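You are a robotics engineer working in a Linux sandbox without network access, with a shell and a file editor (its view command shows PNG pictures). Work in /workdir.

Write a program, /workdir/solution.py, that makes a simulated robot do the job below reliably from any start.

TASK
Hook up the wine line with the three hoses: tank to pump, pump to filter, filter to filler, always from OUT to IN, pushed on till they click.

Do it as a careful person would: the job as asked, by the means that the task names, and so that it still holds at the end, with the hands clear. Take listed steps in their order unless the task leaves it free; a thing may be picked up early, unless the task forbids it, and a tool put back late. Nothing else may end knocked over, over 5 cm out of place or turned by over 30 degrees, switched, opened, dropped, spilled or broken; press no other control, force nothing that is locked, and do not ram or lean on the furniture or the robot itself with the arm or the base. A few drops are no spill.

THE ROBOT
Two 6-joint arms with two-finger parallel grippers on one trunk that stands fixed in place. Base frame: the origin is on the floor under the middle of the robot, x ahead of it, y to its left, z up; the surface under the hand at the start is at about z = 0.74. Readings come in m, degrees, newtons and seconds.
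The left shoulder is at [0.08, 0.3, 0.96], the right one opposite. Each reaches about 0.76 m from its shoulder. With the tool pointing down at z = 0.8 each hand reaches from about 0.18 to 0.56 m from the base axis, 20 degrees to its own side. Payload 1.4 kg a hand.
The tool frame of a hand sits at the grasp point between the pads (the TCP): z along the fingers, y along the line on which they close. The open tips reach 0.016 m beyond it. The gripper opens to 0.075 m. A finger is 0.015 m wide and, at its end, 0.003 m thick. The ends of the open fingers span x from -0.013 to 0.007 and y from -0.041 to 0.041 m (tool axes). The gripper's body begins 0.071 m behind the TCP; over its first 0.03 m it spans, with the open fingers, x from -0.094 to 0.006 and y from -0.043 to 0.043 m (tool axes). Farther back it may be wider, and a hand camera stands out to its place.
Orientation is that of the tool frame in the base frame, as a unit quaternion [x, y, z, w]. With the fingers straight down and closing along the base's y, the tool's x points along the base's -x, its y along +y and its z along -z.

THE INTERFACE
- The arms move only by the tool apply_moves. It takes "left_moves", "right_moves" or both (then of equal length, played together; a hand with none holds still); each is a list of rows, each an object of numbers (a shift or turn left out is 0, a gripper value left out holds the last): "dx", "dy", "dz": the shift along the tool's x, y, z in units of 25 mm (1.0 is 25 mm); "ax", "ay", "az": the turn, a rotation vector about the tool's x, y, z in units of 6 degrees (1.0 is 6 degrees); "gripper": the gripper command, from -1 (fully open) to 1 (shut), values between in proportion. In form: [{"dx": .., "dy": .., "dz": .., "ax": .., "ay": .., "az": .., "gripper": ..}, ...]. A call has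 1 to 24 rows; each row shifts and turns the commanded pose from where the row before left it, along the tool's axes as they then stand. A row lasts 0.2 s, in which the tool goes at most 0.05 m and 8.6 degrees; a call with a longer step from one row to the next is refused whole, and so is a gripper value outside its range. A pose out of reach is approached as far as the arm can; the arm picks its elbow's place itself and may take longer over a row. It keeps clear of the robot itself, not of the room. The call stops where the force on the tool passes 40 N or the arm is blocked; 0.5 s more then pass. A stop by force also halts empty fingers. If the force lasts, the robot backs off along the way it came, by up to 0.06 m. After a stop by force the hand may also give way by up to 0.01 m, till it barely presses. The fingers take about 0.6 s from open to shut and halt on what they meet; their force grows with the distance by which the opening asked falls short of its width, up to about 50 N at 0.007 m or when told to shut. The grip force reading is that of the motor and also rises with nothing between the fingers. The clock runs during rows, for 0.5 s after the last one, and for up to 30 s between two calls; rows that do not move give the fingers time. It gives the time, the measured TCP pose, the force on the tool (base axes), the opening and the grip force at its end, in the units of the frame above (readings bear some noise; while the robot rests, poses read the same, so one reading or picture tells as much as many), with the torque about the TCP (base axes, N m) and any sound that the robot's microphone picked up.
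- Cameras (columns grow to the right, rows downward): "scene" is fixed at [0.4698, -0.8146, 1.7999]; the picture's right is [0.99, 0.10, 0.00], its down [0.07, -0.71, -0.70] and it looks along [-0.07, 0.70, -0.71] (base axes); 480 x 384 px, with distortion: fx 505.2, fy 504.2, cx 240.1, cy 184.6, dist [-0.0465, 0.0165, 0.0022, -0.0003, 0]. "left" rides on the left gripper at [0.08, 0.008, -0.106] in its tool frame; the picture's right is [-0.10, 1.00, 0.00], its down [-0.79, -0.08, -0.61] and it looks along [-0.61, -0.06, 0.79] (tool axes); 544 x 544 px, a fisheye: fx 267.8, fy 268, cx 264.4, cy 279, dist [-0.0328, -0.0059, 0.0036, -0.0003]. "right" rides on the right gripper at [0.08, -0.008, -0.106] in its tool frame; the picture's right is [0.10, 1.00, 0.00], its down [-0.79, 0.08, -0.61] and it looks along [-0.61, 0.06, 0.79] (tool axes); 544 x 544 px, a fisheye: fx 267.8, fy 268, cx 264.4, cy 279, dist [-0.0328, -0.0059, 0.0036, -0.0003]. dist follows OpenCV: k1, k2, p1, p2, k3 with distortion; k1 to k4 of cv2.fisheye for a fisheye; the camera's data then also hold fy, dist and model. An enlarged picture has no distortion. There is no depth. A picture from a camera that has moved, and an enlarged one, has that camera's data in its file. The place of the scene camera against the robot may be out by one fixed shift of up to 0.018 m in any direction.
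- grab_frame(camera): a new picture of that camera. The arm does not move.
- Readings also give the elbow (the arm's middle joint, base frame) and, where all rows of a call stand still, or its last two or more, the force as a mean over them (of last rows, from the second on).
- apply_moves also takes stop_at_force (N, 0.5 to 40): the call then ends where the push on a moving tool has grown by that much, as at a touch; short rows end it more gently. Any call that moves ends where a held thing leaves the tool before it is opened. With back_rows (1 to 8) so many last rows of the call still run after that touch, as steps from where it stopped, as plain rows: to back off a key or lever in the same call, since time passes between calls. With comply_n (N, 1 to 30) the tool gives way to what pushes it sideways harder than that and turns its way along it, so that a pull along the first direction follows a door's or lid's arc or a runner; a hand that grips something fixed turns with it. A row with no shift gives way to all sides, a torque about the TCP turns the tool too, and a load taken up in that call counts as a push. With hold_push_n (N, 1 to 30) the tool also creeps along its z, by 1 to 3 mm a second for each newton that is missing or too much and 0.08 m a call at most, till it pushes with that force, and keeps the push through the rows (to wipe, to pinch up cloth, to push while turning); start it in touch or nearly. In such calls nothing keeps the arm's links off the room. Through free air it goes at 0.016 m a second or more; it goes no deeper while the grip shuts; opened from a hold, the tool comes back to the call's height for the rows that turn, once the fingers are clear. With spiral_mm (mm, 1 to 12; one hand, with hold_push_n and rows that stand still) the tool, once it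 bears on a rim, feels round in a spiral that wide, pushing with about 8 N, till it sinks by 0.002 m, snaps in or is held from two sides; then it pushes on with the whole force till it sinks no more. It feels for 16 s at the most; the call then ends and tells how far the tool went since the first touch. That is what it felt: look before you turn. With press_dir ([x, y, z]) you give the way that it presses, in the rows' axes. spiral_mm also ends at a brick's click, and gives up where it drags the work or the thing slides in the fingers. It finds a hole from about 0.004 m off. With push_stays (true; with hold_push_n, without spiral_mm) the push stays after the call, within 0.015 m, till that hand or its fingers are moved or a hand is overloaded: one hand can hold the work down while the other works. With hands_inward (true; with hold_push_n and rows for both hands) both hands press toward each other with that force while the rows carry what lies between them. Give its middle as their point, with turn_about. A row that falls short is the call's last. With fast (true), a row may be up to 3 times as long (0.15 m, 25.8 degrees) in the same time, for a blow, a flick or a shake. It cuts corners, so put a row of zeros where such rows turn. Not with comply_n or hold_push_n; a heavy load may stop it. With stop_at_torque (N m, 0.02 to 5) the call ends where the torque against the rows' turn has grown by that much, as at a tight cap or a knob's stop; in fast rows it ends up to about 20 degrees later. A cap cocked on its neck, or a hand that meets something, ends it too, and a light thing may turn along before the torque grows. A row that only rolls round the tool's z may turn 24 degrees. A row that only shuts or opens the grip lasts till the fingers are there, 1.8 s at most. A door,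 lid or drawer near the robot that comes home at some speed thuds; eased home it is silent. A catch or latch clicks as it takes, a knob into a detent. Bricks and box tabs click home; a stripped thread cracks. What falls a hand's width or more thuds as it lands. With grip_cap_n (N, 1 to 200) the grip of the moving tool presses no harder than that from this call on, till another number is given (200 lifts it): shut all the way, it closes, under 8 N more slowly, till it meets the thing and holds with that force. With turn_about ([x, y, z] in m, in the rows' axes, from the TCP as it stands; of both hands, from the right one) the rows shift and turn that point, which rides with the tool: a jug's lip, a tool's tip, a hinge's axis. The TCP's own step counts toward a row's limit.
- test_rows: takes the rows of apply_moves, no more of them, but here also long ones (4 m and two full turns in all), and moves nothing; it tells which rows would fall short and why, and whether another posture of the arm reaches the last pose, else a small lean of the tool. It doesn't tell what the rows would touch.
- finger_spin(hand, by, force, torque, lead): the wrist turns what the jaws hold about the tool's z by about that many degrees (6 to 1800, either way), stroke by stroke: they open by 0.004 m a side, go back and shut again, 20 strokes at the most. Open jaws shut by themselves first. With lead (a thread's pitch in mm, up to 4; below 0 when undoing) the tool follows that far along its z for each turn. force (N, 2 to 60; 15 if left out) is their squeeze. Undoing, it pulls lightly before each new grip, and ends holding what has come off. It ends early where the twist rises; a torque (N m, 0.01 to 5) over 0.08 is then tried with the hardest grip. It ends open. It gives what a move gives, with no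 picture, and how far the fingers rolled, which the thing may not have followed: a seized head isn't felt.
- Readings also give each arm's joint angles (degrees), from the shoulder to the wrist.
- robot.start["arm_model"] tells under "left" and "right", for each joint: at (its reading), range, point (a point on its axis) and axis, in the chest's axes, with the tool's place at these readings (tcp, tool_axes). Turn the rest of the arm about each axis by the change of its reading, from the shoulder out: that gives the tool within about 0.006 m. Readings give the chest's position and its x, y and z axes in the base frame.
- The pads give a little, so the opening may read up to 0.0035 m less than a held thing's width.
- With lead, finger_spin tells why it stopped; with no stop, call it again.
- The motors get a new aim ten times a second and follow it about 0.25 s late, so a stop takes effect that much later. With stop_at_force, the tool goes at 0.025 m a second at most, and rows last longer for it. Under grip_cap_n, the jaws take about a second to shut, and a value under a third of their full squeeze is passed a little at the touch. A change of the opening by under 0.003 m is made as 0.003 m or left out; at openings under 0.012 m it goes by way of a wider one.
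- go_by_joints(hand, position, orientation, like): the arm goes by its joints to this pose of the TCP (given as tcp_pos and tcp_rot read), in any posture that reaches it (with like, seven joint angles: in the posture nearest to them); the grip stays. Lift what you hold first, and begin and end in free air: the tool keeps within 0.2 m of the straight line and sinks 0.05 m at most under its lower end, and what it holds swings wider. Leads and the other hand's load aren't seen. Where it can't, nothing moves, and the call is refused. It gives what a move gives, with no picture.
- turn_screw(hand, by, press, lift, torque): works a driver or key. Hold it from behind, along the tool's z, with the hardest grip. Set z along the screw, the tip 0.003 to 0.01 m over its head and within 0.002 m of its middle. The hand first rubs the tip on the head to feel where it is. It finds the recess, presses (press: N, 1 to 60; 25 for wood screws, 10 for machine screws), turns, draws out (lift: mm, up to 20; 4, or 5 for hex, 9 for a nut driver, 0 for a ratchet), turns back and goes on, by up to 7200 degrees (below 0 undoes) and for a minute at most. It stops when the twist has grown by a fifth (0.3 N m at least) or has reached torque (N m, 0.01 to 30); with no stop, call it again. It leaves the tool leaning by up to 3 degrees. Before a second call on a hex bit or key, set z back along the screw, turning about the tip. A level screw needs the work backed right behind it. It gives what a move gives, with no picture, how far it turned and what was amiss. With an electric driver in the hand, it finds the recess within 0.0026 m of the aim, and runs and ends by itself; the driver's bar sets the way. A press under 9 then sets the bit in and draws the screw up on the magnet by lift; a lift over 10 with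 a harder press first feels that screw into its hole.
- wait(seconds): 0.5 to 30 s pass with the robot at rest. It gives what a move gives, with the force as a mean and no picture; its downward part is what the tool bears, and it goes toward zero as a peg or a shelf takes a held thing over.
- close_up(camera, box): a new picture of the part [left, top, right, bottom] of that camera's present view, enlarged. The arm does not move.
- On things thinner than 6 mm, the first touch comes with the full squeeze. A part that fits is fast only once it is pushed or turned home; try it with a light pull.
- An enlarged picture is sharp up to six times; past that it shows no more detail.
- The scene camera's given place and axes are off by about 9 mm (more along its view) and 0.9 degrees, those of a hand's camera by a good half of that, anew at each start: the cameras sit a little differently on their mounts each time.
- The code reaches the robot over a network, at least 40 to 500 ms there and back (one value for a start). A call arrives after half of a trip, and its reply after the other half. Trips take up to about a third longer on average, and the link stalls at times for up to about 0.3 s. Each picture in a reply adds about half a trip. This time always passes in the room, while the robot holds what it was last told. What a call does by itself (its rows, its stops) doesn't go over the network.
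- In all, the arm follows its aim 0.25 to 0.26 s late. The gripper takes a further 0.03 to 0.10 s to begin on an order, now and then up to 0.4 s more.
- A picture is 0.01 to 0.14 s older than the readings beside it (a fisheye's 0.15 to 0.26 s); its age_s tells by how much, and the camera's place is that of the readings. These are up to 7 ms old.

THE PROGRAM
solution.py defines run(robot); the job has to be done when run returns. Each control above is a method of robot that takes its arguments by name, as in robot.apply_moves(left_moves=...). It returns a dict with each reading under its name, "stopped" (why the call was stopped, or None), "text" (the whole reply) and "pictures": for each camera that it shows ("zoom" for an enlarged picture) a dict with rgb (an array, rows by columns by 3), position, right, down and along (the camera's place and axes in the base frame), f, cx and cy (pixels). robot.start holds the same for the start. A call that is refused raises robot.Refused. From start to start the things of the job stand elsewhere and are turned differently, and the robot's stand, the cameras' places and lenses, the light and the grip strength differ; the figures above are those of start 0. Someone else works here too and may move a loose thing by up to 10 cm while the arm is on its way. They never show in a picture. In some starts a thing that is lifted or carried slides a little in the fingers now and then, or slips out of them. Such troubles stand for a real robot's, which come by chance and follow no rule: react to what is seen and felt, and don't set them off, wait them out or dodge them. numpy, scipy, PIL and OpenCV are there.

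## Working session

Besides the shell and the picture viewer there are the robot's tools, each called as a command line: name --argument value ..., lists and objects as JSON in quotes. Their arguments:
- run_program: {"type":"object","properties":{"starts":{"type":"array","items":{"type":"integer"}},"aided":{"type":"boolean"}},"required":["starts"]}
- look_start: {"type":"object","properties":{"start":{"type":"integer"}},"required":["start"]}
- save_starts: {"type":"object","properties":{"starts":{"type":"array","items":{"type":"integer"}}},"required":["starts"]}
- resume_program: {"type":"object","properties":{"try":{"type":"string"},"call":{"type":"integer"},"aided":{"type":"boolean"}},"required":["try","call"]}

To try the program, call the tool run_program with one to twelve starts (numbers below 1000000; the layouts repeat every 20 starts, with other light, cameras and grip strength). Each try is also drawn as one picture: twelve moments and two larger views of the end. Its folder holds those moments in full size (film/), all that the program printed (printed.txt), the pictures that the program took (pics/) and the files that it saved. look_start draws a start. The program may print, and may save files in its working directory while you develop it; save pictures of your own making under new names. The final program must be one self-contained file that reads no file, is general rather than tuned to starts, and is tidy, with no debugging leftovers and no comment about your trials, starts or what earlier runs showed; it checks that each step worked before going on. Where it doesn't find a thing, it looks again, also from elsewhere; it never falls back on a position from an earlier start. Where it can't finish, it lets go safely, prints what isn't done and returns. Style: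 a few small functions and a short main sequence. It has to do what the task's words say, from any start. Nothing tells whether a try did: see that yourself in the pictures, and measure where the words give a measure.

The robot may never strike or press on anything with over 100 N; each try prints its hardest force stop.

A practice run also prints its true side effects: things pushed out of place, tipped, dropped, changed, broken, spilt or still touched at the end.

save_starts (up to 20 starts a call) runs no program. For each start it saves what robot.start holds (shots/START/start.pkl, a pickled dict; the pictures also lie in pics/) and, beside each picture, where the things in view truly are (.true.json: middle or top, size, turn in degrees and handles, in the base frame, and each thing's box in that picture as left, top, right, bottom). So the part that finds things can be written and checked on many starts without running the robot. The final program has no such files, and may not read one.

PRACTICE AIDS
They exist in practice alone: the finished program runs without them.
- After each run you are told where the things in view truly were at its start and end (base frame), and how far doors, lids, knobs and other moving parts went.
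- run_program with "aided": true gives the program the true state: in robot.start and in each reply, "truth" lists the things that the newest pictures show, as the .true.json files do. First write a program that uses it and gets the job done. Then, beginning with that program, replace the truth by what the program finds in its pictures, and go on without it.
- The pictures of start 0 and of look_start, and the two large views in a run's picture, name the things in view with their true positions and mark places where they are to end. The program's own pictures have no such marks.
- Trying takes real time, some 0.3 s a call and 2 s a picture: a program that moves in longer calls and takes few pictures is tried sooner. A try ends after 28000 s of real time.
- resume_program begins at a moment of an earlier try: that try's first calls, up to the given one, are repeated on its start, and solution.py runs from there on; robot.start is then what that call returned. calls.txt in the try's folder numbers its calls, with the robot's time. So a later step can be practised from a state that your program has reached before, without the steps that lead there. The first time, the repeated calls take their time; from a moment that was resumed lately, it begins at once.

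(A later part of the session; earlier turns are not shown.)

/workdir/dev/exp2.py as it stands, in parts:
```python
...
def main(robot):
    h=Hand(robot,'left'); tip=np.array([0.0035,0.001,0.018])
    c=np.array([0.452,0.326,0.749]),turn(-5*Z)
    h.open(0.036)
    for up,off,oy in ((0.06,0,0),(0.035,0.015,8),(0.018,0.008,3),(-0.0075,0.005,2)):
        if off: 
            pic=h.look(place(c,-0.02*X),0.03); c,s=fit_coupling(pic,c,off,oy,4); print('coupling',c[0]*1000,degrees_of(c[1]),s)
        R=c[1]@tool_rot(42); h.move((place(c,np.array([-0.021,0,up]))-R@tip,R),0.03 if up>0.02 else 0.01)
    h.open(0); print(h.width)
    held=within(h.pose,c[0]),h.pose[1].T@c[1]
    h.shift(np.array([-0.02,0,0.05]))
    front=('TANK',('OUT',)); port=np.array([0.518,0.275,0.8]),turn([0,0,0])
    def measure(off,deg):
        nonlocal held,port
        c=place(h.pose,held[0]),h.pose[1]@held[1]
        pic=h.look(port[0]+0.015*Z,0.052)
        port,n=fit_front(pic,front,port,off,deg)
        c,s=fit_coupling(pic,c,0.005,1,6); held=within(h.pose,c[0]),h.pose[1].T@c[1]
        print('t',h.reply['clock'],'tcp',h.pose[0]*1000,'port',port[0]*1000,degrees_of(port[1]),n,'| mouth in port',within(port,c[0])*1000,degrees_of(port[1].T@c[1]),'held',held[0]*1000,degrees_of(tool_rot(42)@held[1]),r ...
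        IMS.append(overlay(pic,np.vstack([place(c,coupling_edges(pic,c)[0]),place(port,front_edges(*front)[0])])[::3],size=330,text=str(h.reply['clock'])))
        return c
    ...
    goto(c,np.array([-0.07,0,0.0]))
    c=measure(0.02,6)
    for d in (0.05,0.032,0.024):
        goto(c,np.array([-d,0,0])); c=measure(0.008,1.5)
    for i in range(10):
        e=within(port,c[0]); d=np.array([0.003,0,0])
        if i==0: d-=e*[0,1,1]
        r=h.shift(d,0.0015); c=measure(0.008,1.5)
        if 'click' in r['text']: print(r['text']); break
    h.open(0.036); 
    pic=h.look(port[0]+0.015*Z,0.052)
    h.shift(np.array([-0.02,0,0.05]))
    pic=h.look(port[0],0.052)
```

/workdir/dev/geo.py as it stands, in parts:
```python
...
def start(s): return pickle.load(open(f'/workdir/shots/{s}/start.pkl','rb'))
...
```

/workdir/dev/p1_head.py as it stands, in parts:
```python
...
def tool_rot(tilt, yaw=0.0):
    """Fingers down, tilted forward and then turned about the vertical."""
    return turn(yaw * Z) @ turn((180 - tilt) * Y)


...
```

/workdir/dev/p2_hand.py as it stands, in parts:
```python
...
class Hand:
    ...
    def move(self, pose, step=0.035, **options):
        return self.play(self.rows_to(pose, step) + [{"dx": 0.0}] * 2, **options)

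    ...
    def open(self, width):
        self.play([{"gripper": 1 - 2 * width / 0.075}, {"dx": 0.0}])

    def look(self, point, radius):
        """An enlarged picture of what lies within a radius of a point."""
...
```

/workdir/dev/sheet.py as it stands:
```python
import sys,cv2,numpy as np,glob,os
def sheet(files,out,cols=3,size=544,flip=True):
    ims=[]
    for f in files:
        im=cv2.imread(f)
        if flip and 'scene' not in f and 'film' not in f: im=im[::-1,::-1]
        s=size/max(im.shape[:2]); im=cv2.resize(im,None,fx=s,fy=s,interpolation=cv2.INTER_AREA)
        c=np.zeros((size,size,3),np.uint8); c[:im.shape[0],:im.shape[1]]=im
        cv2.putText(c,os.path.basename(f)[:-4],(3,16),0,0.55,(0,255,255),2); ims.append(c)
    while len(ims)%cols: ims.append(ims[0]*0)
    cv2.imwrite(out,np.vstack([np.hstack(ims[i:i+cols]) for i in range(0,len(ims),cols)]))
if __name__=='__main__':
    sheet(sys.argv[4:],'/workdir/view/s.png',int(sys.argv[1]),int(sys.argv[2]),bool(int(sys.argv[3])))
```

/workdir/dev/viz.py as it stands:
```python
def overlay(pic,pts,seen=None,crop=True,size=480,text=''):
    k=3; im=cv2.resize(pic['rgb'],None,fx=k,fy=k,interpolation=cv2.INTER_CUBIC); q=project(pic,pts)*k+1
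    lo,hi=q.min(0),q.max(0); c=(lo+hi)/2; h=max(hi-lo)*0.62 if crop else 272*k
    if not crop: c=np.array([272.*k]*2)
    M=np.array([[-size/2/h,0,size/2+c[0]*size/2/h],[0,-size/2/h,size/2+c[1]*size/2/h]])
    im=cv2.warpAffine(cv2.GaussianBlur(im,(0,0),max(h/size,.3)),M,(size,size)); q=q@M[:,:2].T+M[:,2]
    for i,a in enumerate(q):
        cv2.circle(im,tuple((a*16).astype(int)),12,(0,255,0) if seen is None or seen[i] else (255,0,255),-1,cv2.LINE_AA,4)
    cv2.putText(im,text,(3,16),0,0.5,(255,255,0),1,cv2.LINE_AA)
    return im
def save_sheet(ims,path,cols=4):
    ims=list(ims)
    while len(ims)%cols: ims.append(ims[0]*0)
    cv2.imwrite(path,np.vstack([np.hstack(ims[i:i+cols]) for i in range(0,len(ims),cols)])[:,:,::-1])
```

run_program --starts '[1]' --aided true

```text
start 1: the program ran to its end; ended at 48 s after 42 calls; force stops 2, the hardest at 45 N; side effects: none; picture: runs/006_start1/film.png
truly, at the start (base frame, m): wine hose middle [0.315, 0.252, 0.745]; hose coupling middle [0.433, 0.326, 0.749], turned -95.0 degrees; hose coupling middle [0.418, 0.157, 0.749], turned -95.0 degrees; wine hose middle [0.257, -0.017, 0.744]; hose coupling middle [0.319, 0.109, 0.749], turned -64.0 degrees; hose coupling middle [0.395, -0.043, 0.749], turned -64.0 degrees; wine hose middle [0.236, -0.248, 0.744]; hose coupling middle [0.355, -0.176, 0.749], turned -96.0 degrees; hose coupling middle [0.338, -0.344, 0.749], turned -96.0 degrees
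truly, at the end (base frame, m): wine hose middle [0.338, 0.222, 0.758]; hose coupling middle [0.478, 0.27, 0.791], turned -90.0 degrees; hose coupling middle [0.418, 0.155, 0.749], turned -80.0 degrees; wine hose middle [0.257, -0.017, 0.744]; hose coupling middle [0.319, 0.109, 0.749], turned -64.0 degrees; hose coupling middle [0.395, -0.043, 0.749], turned -64.0 degrees; wine hose middle [0.236, -0.248, 0.744]; hose coupling middle [0.355, -0.176, 0.749], turned -96.0 degrees; hose coupling middle [0.338, -0.344, 0.749], turned -96.0 degrees
  0.4] [-0.3 -0.   0.4] held [-15.1   1.3  25.6] [ 0.3  0.1 -0.3] 0.81 F [-4.13, -0.63, 1.47] None []
t 24.2 tcp [467.8 267.5 804.5] port [518.2 273.1 798.9] [-1.6 -3.3  5. ] 322 | mouth in port [-21.9  -0.3  -0.3] [-0.2  0.1  0.4] held [-15.2   0.9  25.4] [ 0.3  0.1 -0.2] 0.79 F [-3.73, -0.17, 2.01] None []
t 26.5 tcp [471.5 267.7 805.1] port [518.4 272.7 798.5] [-1.6 -3.3  5.3] 307 | mouth in port [-17.9   0.2   0.5] [-0.2 -0.   0.1] held [-15.6   1.   25.8] [ 0.3  0.  -0.3] 0.82 F [-5.41, -0.11, 3.02] None []
t 28.8 tcp [472.7 267.4 804.9] port [518.3 272.4 798.3] [-1.5 -3.2  5.5] 307 | mouth in port [-16.8   0.3   0.4] [-0.2  0.1 -0.1] held [-15.6   1.1  25.6] [ 0.3  0.  -0.2] 0.83 F [-8.43, 0.9, 5.92] None []
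t 31.1 tcp [475.2 267.9 804.6] port [518.4 272.7 797.8] [-1.6 -3.4  6.6] 301 | mouth in port [-14.6   0.5   0.5] [-0.   0.4 -1.2] held [-15.4   1.   25.4] [ 0.3  0.  -0.3] 0.8 F [-8.81, 0.33, 6.83] None []
t 33.4 tcp [477.  267.8 804.5] port [518.4 272.6 797.4] [-1.6 -3.   7.2] 297 | mouth in port [-12.9   0.7   0.4] [-0.   0.5 -1.8] held [-15.4   1.3  25.4] [ 0.3 -0.  -0.3] 0.73 F [-11.18, 0.39, 9.44] None []
t 35.7 tcp [477.8 268.  804.4] port [518.5 272.5 796.9] [-1.5 -3.   7.3] 293 | mouth in port [-12.1   0.6   0.4] [ 0.   0.8 -1.9] held [-15.4   1.   25.6] [ 0.3 -0.1 -0.4] 0.86 F [-15.24, 0.29, 14.33] None []
t 37.9 tcp [478.8 268.1 803.8] port [518.7 272.6 796.3] [-1.5 -2.8  7.2] 290 | mouth in port [-11.9   0.6   0.4] [-0.1  0.9 -1.8] held [-15.1   1.1  25.1] [ 0.3 -0.1 -0.3] 0.77 F [-30.91, 2.54, 17.74] None []
t 39.5 tcp [477.9 268.1 804.8] port [518.4 272.6 797.4] [-1.5 -3.   7.3] 290 | mouth in port [-12.3   0.6   0.4] [ 0.   1.1 -2. ] held [-15.3   1.   25.1] [ 0.3 -0.1 -0.4] 0.74 F None stopped in row 2 (left hand): the force on the tool passed its limit at 45 N (the readings are from after the stop); the commanded pose is now the measured one ['stops so far']
t 41.8 tcp [478.  268.2 804. ] port [519.1 272.8 796.6] [-1.4 -2.8  7.6] 296 | mouth in port [-12.6   0.7   0.5] [ 0.   1.2 -2.3] held [-15.7   1.1  25.2] [ 0.3 -0.1 -0.3] 0.78 F [-32.16, 2.7, 14.21] None ['stops so far']
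t 43.5 tcp [476.8 267.9 804.9] port [518.7 272.5 797. ] [-1.4 -3.   8. ] 301 | mouth in port [-13.4   0.8   0.5] [-0.   1.8 -2.9] held [-15.6   1.1  25.4] [ 0.3 -0.2 -0.4] 0.83 F None stopped in row 3 (left hand): the force on the tool passed its limit at 43 N (the readings are from after the stop); the commanded pose is now the measured one ['stops so far']
```

```bash
cd /workdir; cat runs/006_start1/printed.txt
```

```text
coupling [460.7 328.5 756.4] [ 0.  -2.  -0.4] 0.8842105263157894
coupling [461.  325.9 756.3] [ 0.  -2.8 -0.6] 0.8842105263157894
coupling [460.1 326.  756.2] [ 0.  -2.4 -0.7] 0.8105263157894737
0.0172
t 15.3 tcp [418.  272.5 810.6] port [518.  275.2 800.3] [-1.2 -2.4  4.9] 368 | mouth in port [-69.8   3.9   0.9] [ 1.6  7.4 -5.5] held [-13.9   0.9  29.5] [ 0.3  5.4 -0.2] 0.48 F [-3.57, 0.46, 1.0] None []
t 18.1 tcp [435.9 266.5 804.6] port [516.8 273.4 801.8] [-1.9 -2.7  4.8] 366 | mouth in port [-52.    0.8   0.2] [ 0.8 -4.6 -0.1] held [-15.3   1.   25.4] [ 0.3  0.1 -0.3] 0.79 F [0.31, 0.89, 2.66] None []
t 20.1 tcp [457.4 265.8 806.7] port [518.2 273.6 799.7] [-1.6 -3.3  4.9] 320 | mouth in port [-32.1  -1.6   1.7] [-0.2  0.2  0.2] held [-15.5   1.   25.6] [ 0.3  0.  -0.4] 0.79 F [-2.75, 0.45, 0.92] None []
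t 21.9 tcp [465.  267.6 805.5] port [518.1 273.7 799.1] [-1.5 -3.2  4.9] 317 | mouth in port [-24.6  -0.2   0.4] [-0.3 -0.   0.4] held [-15.1   1.3  25.6] [ 0.3  0.1 -0.3] 0.81 F [-4.13, -0.63, 1.47] None []
t 24.2 tcp [467.8 267.5 804.5] port [518.2 273.1 798.9] [-1.6 -3.3  5. ] 322 | mouth in port [-21.9  -0.3  -0.3] [-0.2  0.1  0.4] held [-15.2   0.9  25.4] [ 0.3  0.1 -0.2] 0.79 F [-3.73, -0.17, 2.01] None []
t 26.5 tcp [471.5 267.7 805.1] port [518.4 272.7 798.5] [-1.6 -3.3  5.3] 307 | mouth in port [-17.9   0.2   0.5] [-0.2 -0.   0.1] held [-15.6   1.   25.8] [ 0.3  0.  -0.3] 0.82 F [-5.41, -0.11, 3.02] None []
t 28.8 tcp [472.7 267.4 804.9] port [518.3 272.4 798.3] [-1.5 -3.2  5.5] 307 | mouth in port [-16.8   0.3   0.4] [-0.2  0.1 -0.1] held [-15.6   1.1  25.6] [ 0.3  0.  -0.2] 0.83 F [-8.43, 0.9, 5.92] None []
t 31.1 tcp [475.2 267.9 804.6] port [518.4 272.7 797.8] [-1.6 -3.4  6.6] 301 | mouth in port [-14.6   0.5   0.5] [-0.   0.4 -1.2] held [-15.4   1.   25.4] [ 0.3  0.  -0.3] 0.8 F [-8.81, 0.33, 6.83] None []
t 33.4 tcp [477.  267.8 804.5] port [518.4 272.6 797.4] [-1.6 -3.   7.2] 297 | mouth in port [-12.9   0.7   0.4] [-0.   0.5 -1.8] held [-15.4   1.3  25.4] [ 0.3 -0.  -0.3] 0.73 F [-11.18, 0.39, 9.44] None []
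t 35.7 tcp [477.8 268.  804.4] port [518.5 272.5 796.9] [-1.5 -3.   7.3] 293 | mouth in port [-12.1   0.6   0.4] [ 0.   0.8 -1.9] held [-15.4   1.   25.6] [ 0.3 -0.1 -0.4] 0.86 F [-15.24, 0.29, 14.33] None []
t 37.9 tcp [478.8 268.1 803.8] port [518.7 272.6 796.3] [-1.5 -2.8  7.2] 290 | mouth in port [-11.9   0.6   0.4] [-0.1  0.9 -1.8] held [-15.1   1.1  25.1] [ 0.3 -0.1 -0.3] 0.77 F [-30.91, 2.54, 17.74] None []
t 39.5 tcp [477.9 268.1 804.8] port [518.4 272.6 797.4] [-1.5 -3.   7.3] 290 | mouth in port [-12.3   0.6   0.4] [ 0.   1.1 -2. ] held [-15.3   1.   25.1] [ 0.3 -0.1 -0.4] 0.74 F None stopped in row 2 (left hand): the force on the tool passed its limit at 45 N (the readings are from after the stop); the commanded pose is now the measured one ['stops so far']
t 41.8 tcp [478.  268.2 804. ] port [519.1 272.8 796.6] [-1.4 -2.8  7.6] 296 | mouth in port [-12.6   0.7   0.5] [ 0.   1.2 -2.3] held [-15.7   1.1  25.2] [ 0.3 -0.1 -0.3] 0.78 F [-32.16, 2.7, 14.21] None ['stops so far']
t 43.5 tcp [476.8 267.9 804.9] port [518.7 272.5 797. ] [-1.4 -3.   8. ] 301 | mouth in port [-13.4   0.8   0.5] [-0.   1.8 -2.9] held [-15.6   1.1  25.4] [ 0.3 -0.2 -0.4] 0.83 F None stopped in row 3 (left hand): the force on the tool passed its limit at 43 N (the readings are from after the stop); the commanded pose is now the measured one ['stops so far']
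```

View /workdir/runs/006_start1/sheet.png

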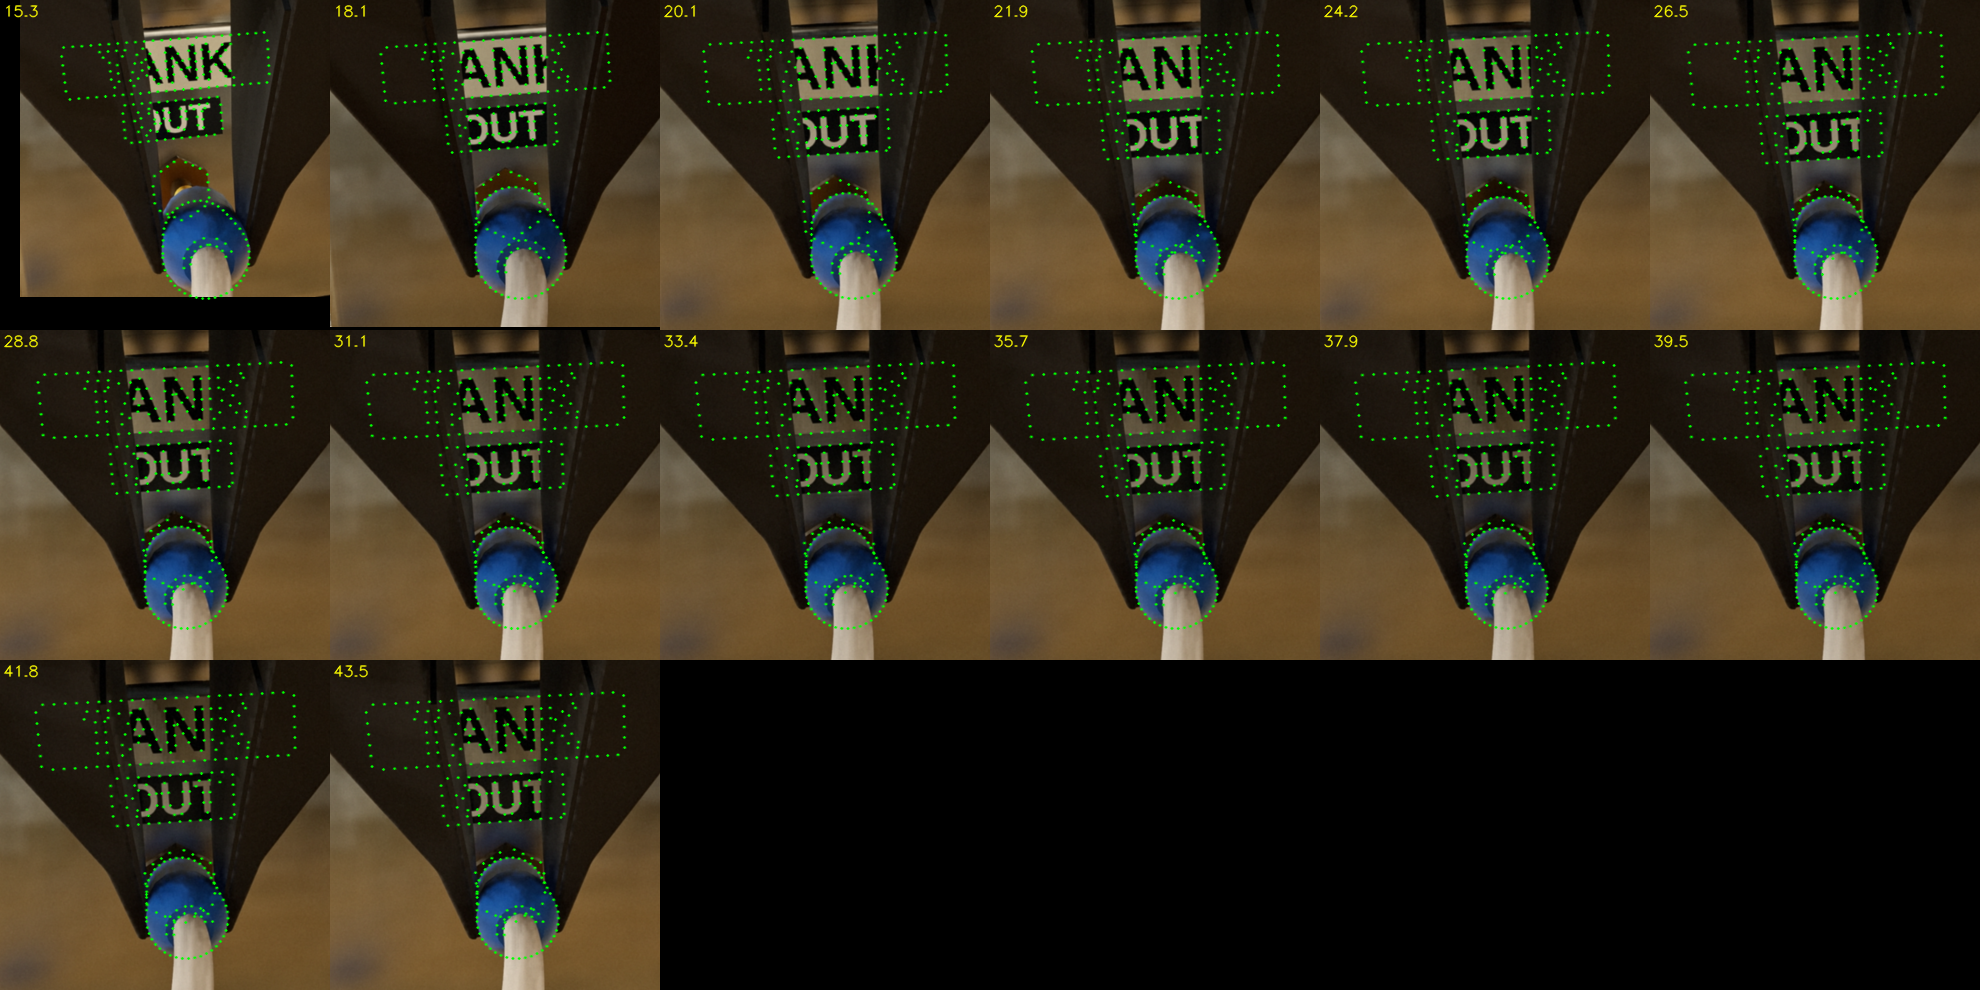

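```bash
cd /workdir/dev; tail -18 ../runs/006_start1/calls.txt | tr '\n' ';'; cat > exp3.py <<'EOF'
def run(robot):
    print(robot.start['text'])
    robot.start['pictures']={}
    for s in ('left','right'): robot.start['pictures'].update(robot.grab_frame(camera=s)['pictures'])
    L=Hand(robot,'left'); h=Hand(robot,'right')
    h.move((np.array([0.42,-0.10,0.92]),tool_rot(30,85)))
    h.move((np.array([0.44,0.02,0.93]),tool_rot(45,80)))
    h.look(np.array([0.49,0.27,0.86]),0.10)
    h.look(np.array([0.49,0.27,0.79]),0.04)
    h.move((np.array([0.475,0.0,0.97]),tool_rot(55,80)))
    h.look(np.array([0.49,0.27,0.89]),0.08)
    robot.close_up(camera='scene',box=[340,230,460,350])
EOF
cat p1_head.py p2_hand.py viz.py exp3.py > ../solution.py
```

```text
25 31.1 s apply_moves;26 31.3 s close_up;27 33.4 s apply_moves;28 33.6 s close_up;29 35.7 s apply_moves;30 35.9 s close_up;31 37.9 s apply_moves;32 38.1 s close_up;33 39.5 s apply_moves;34 39.7 s close_up;35 41.8 s apply_moves;36 42.0 s close_up;37 43.5 s apply_moves;38 43.7 s close_up;39 45.4 s apply_moves;40 45.6 s close_up;41 47.4 s apply_moves;42 47.6 s close_up;
```

resume_program --try "006_start1" --call 31

```text
start 1: the program ran to its end; ended at 47 s after 9 calls; force stops 0; side effects: wl hose0 a is still touched; picture: runs/007_start1/film.png
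truly, at the start (base frame, m): wine hose middle [0.315, 0.252, 0.745]; hose coupling middle [0.433, 0.326, 0.749], turned -95.0 degrees; hose coupling middle [0.418, 0.157, 0.749], turned -95.0 degrees; wine hose middle [0.257, -0.017, 0.744]; hose coupling middle [0.319, 0.109, 0.749], turned -64.0 degrees; hose coupling middle [0.395, -0.043, 0.749], turned -64.0 degrees; wine hose middle [0.236, -0.248, 0.744]; hose coupling middle [0.355, -0.176, 0.749], turned -96.0 degrees; hose coupling middle [0.338, -0.344, 0.749], turned -96.0 degrees
truly, at the end (base frame, m): wine hose middle [0.339, 0.222, 0.758]; hose coupling middle [0.48, 0.27, 0.79], turned -89.0 degrees; hose coupling middle [0.418, 0.155, 0.749], turned -80.0 degrees; wine hose middle [0.257, -0.017, 0.744]; hose coupling middle [0.319, 0.109, 0.749], turned -64.0 degrees; hose coupling middle [0.395, -0.043, 0.749], turned -64.0 degrees; wine hose middle [0.236, -0.248, 0.744]; hose coupling middle [0.338, -0.344, 0.749], turned -96.0 degrees
clock: 37.9
left_tcp_pos: [0.4788, 0.268, 0.8038]
left_tcp_rot: [-0.052, 0.926, 0.003, 0.373]
left_ft_force: [-30.7, 2.6, 17.7]
left_mean force: [-30.88, 2.41, 17.98]
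left_moment: [-0.45, -3.6, -0.33]
left_grip_width: 0.0172
left_finger_force: 60.0
left_joint angles: [6.0, 23.5, 0.0, 130.6, -17.6, 96.6, 9.7]
left_elbow: [0.1849, 0.287, 1.202]
right_tcp_pos: [0.4002, -0.2993, 0.8844]
right_tcp_rot: [-0.002, 1.0, 0.003, 0.004]
right_ft_force: [-0.6, 0.4, 0.3]
right_mean force: [0.25, -0.51, -0.2]
right_moment: [0.04, 0.02, 0.02]
right_grip_width: 0.0749
right_finger_force: 0.1
right_joint angles: [0.0, 27.1, 0.0, 92.8, 59.7, 89.7, -0.3]
right_elbow: [0.1999, -0.3001, 1.1951]
left joints allow a turn about the tool's z of: [130.0, -110.0]
chest position: [-0.0009, -0.0003, 0.9602]
chest axes: [[1.0, 0.0, 0.0011], [0.0, 1.0, 0.0001], [-0.0011, -0.0001, 1.0]]
```

```bash
cd /workdir; ls runs; python3 dev/sheet.py 4 500 1 $(ls runs/007*/pics/*zoom.png | tail -4)
```

```text
002_start1
003_start1
004_start1
005_start1
006_start1
007_start1
```

View /workdir/view/s.png

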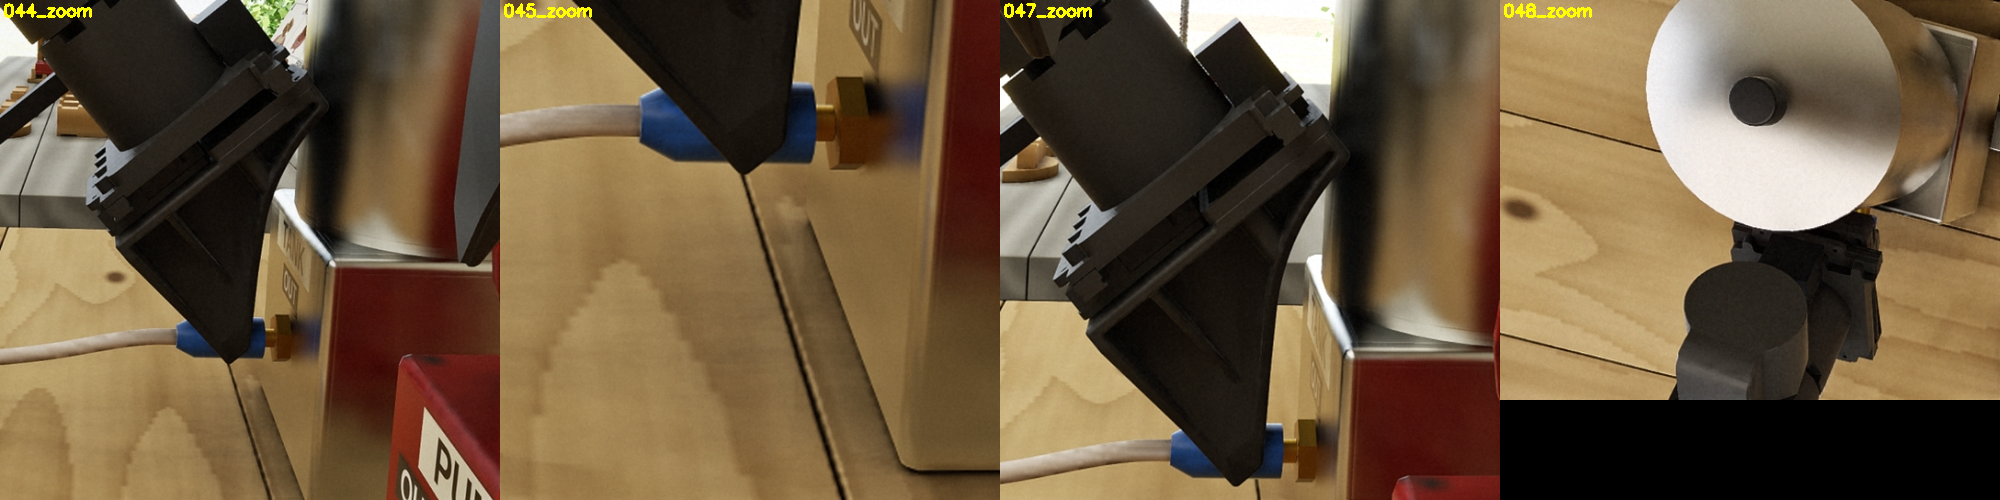

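```bash
cd /workdir/dev; python3 - <<'EOF'
s=open('exp2.py').read()
s=s.replace('tool_rot(42)','tool_rot(45)').replace('0.0035,0.001,0.018','0.0021,0.001,0.0204').replace('[-0.021,0,up]','[-0.0225,0,up]').replace('pic=h.look(port[0]+0.015*Z,0.052)\n        port,n','pic=h.look(port[0]+0.012*Z,0.056)\n        port,n')
s=s.replace("    h.open(0); print(h.width)\n","""    h.open(0); print(h.width)
    g=Hand(robot,'right'); g.move((np.array([0.38,-0.12,0.90]),tool_rot(30,85))); g.move((np.array([0.37,-0.02,0.81]),tool_rot(42,85)))
    g.look(np.array([0.36,0.326,0.78]),0.10); g.look(np.array([0.43,0.326,0.76]),0.03);  g.move((np.array([0.44,0.0,0.92]),tool_rot(45,80)))
""").replace("if 'click' in r['text']: print(r['text']); break","if 'click' in r['text'] or r['stopped']: print(r['text']); break").replace("    h.open(0.036); \n","    g.look(np.array([0.49,0.27,0.86]),0.10); g.look(np.array([0.49,0.27,0.79]),0.04)\n    h.open(0.036); \n")
open('exp2.py','w').write(s)
EOF
cat p1_head.py p2_hand.py viz.py exp2.py > ../solution.py
```

```text
(no output)
```

run_program --starts '[1]' --aided true

```text
start 1: the program ran to its end; ended at 58 s after 49 calls; force stops 0; side effects: none; picture: runs/008_start1/film.png
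truly, at the start (base frame, m): wine hose middle [0.315, 0.252, 0.745]; hose coupling middle [0.433, 0.326, 0.749], turned -95.0 degrees; hose coupling middle [0.418, 0.157, 0.749], turned -95.0 degrees; wine hose middle [0.257, -0.017, 0.744]; hose coupling middle [0.319, 0.109, 0.749], turned -64.0 degrees; hose coupling middle [0.395, -0.043, 0.749], turned -64.0 degrees; wine hose middle [0.236, -0.248, 0.744]; hose coupling middle [0.355, -0.176, 0.749], turned -96.0 degrees; hose coupling middle [0.338, -0.344, 0.749], turned -96.0 degrees
truly, at the end (base frame, m): wine hose middle [0.342, 0.224, 0.757]; hose coupling middle [0.485, 0.27, 0.79], turned -90.0 degrees; hose coupling middle [0.418, 0.155, 0.749], turned -81.0 degrees; wine hose middle [0.257, -0.017, 0.744]; hose coupling middle [0.319, 0.109, 0.749], turned -64.0 degrees; hose coupling middle [0.395, -0.043, 0.749], turned -64.0 degrees; wine hose middle [0.236, -0.248, 0.744]; hose coupling middle [0.355, -0.176, 0.749], turned -96.0 degrees; hose coupling middle [0.338, -0.344, 0.749], turned -96.0 degrees
9] None []
t 28.2 tcp [451.5 266.6 807.3] port [517.7 274.2 800.5] [-1.7 -3.3  4.8] 321 | mouth in port [-31.9  -1.3   1.6] [-0.2  0.8 -0.1] held [-18.4   1.1  30.2] [ 0.3 -0.  -0.2] 0.84 F [-4.11, -0.07, 1.9] None []
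t 30.1 tcp [458.9 267.2 805.1] port [518.1 274.1 800.1] [-1.8 -3.6  5.1] 323 | mouth in port [-24.4  -0.7  -0.3] [-0.2  0.4 -0.3] held [-18.6   1.2  30.6] [ 0.3 -0.2 -0.2] 0.83 F [-3.94, 0.01, 2.11] None []
t 32.4 tcp [463.1 267.8 806.8] port [518.  273.8 800.3] [-1.7 -4.   4.8] 316 | mouth in port [-20.9  -0.5   1.7] [-0.2  0.7  0.1] held [-18.1   1.   29.7] [ 0.3  0.1 -0.2] 0.79 F [-3.49, -0.27, 1.43] None []
t 34.7 tcp [465.9 268.2 806.1] port [518.4 273.4 800.1] [-1.8 -3.8  5. ] 313 | mouth in port [-17.8   0.2   0.6] [-0.2  0.3 -0.1] held [-18.5   1.   30.3] [ 0.3 -0.3 -0.3] 0.81 F [-4.96, 0.37, 1.85] None []
t 36.9 tcp [467.6 267.9 805.5] port [518.3 273.  799.4] [-1.8 -3.6  5. ] 313 | mouth in port [-16.    0.2   0.5] [-0.2  0.3 -0.2] held [-18.5   1.1  30.4] [ 0.3 -0.2 -0.2] 0.81 F [-9.01, 0.6, 6.39] None []
t 39.2 tcp [469.9 268.2 805.6] port [518.5 273.2 799.1] [-1.7 -3.8  5.1] 312 | mouth in port [-13.8   0.2   0.5] [-0.1  0.8 -0.3] held [-18.5   1.2  30.5] [ 0.3 -0.3 -0.2] 0.8 F [-9.01, 0.5, 6.88] None []
t 41.4 tcp [471.4 268.5 805.3] port [518.7 273.2 799.1] [-1.8 -3.9  5.4] 310 | mouth in port [-12.8   0.2   0.5] [ 0.   1.1 -0.6] held [-18.7   0.9  30.1] [ 0.3 -0.3 -0.3] 0.8 F [-12.64, 0.37, 10.03] None []
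t 43.7 tcp [472.4 268.3 805.2] port [518.8 273.  798.4] [-1.7 -3.6  5.4] 317 | mouth in port [-12.1   0.2   0.5] [-0.   1.5 -0.6] held [-18.3   1.1  30. ] [ 0.3 -0.  -0.2] 0.79 F [-16.27, 0.9, 13.58] None []
t 45.9 tcp [473.9 268.5 804.8] port [518.6 273.  797.9] [-1.7 -3.5  5.8] 315 | mouth in port [-10.4   0.3   0.4] [ 0.1  1.3 -1. ] held [-18.6   1.   30. ] [ 0.3 -0.5 -0.2] 0.85 F [-19.68, 0.19, 18.05] None []
t 48.1 tcp [477.2 268.5 804.7] port [518.9 272.8 797.4] [-1.7 -3.3  6.4] 293 | mouth in port [-7.3  0.3  0.2] [ 0.2  1.4 -1.6] held [-18.5   1.   30.2] [ 0.3 -0.6 -0.3] 0.78 F [-18.58, 0.49, 18.24] None ['heard']
t 50.4 tcp [478.2 268.4 804.5] port [518.8 272.9 797.2] [-1.7 -3.2  7.4] 294 | mouth in port [-6.1  0.4  0.2] [ 0.2  1.1 -2.6] held [-18.7   1.3  30.2] [ 0.3 -1.1 -0.3] 0.79 F [-22.03, 0.71, 19.76] None []
t 52.6 tcp [478.5 268.5 803.8] port [518.8 272.9 796.6] [-1.6 -2.9  7.8] 288 | mouth in port [-5.8  0.4  0.1] [ 0.3  0.5 -2.9] held [-19.2   1.2  29.9] [ 0.3 -2.  -0.2] 0.8 F [-26.54, 0.49, 25.57] None []
```

```bash
cd /workdir; grep -v "^right_\|^chest" runs/008_start1/printed.txt | head -12; Z=($(ls runs/008*/pics/*zoom.png)); n=${#Z[@]}; python3 dev/sheet.py 3 500 1 ${Z[3]} ${Z[4]} ${Z[@]:$((n-4))}
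```

```text
coupling [460.5 328.4 756.7] [-0.  -1.8 -0.5] 0.8802083333333334
coupling [460.6 326.1 757.3] [-0.  -2.8 -0.7] 0.8578947368421053
coupling [459.6 326.5 757.2] [-0.  -2.4 -0.8] 0.8421052631578947
0.0172
t 23.6 tcp [413.2 273.6 809. ] port [518.  276.7 801.5] [-1.6 -2.5  4.7] 376 | mouth in port [-69.9   3.3   2.7] [ 2.   1.7 -5. ] held [-18.9   0.7  30.4] [ 0.3 -0.4 -0.2] 0.79 F [-2.94, 0.31, 0.97] None []
t 26.2 tcp [429.9 266.8 803.7] port [517.  274.1 801.4] [-1.7 -2.4  4.3] 377 | mouth in port [-52.4   0.6  -2.9] [0.2 0.6 0.3] held [-18.9   1.1  30.6] [ 0.3 -0.4 -0.2] 0.75 F [-2.79, 1.42, 1.89] None []
t 28.2 tcp [451.5 266.6 807.3] port [517.7 274.2 800.5] [-1.7 -3.3  4.8] 321 | mouth in port [-31.9  -1.3   1.6] [-0.2  0.8 -0.1] held [-18.4   1.1  30.2] [ 0.3 -0.  -0.2] 0.84 F [-4.11, -0.07, 1.9] None []
t 30.1 tcp [458.9 267.2 805.1] port [518.1 274.1 800.1] [-1.8 -3.6  5.1] 323 | mouth in port [-24.4  -0.7  -0.3] [-0.2  0.4 -0.3] held [-18.6   1.2  30.6] [ 0.3 -0.2 -0.2] 0.83 F [-3.94, 0.01, 2.11] None []
t 32.4 tcp [463.1 267.8 806.8] port [518.  273.8 800.3] [-1.7 -4.   4.8] 316 | mouth in port [-20.9  -0.5   1.7] [-0.2  0.7  0.1] held [-18.1   1.   29.7] [ 0.3  0.1 -0.2] 0.79 F [-3.49, -0.27, 1.43] None []
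t 34.7 tcp [465.9 268.2 806.1] port [518.4 273.4 800.1] [-1.8 -3.8  5. ] 313 | mouth in port [-17.8   0.2   0.6] [-0.2  0.3 -0.1] held [-18.5   1.   30.3] [ 0.3 -0.3 -0.3] 0.81 F [-4.96, 0.37, 1.85] None []
t 36.9 tcp [467.6 267.9 805.5] port [518.3 273.  799.4] [-1.8 -3.6  5. ] 313 | mouth in port [-16.    0.2   0.5] [-0.2  0.3 -0.2] held [-18.5   1.1  30.4] [ 0.3 -0.2 -0.2] 0.81 F [-9.01, 0.6, 6.39] None []
t 39.2 tcp [469.9 268.2 805.6] port [518.5 273.2 799.1] [-1.7 -3.8  5.1] 312 | mouth in port [-13.8   0.2   0.5] [-0.1  0.8 -0.3] held [-18.5   1.2  30.5] [ 0.3 -0.3 -0.2] 0.8 F [-9.01, 0.5, 6.88] None []
```

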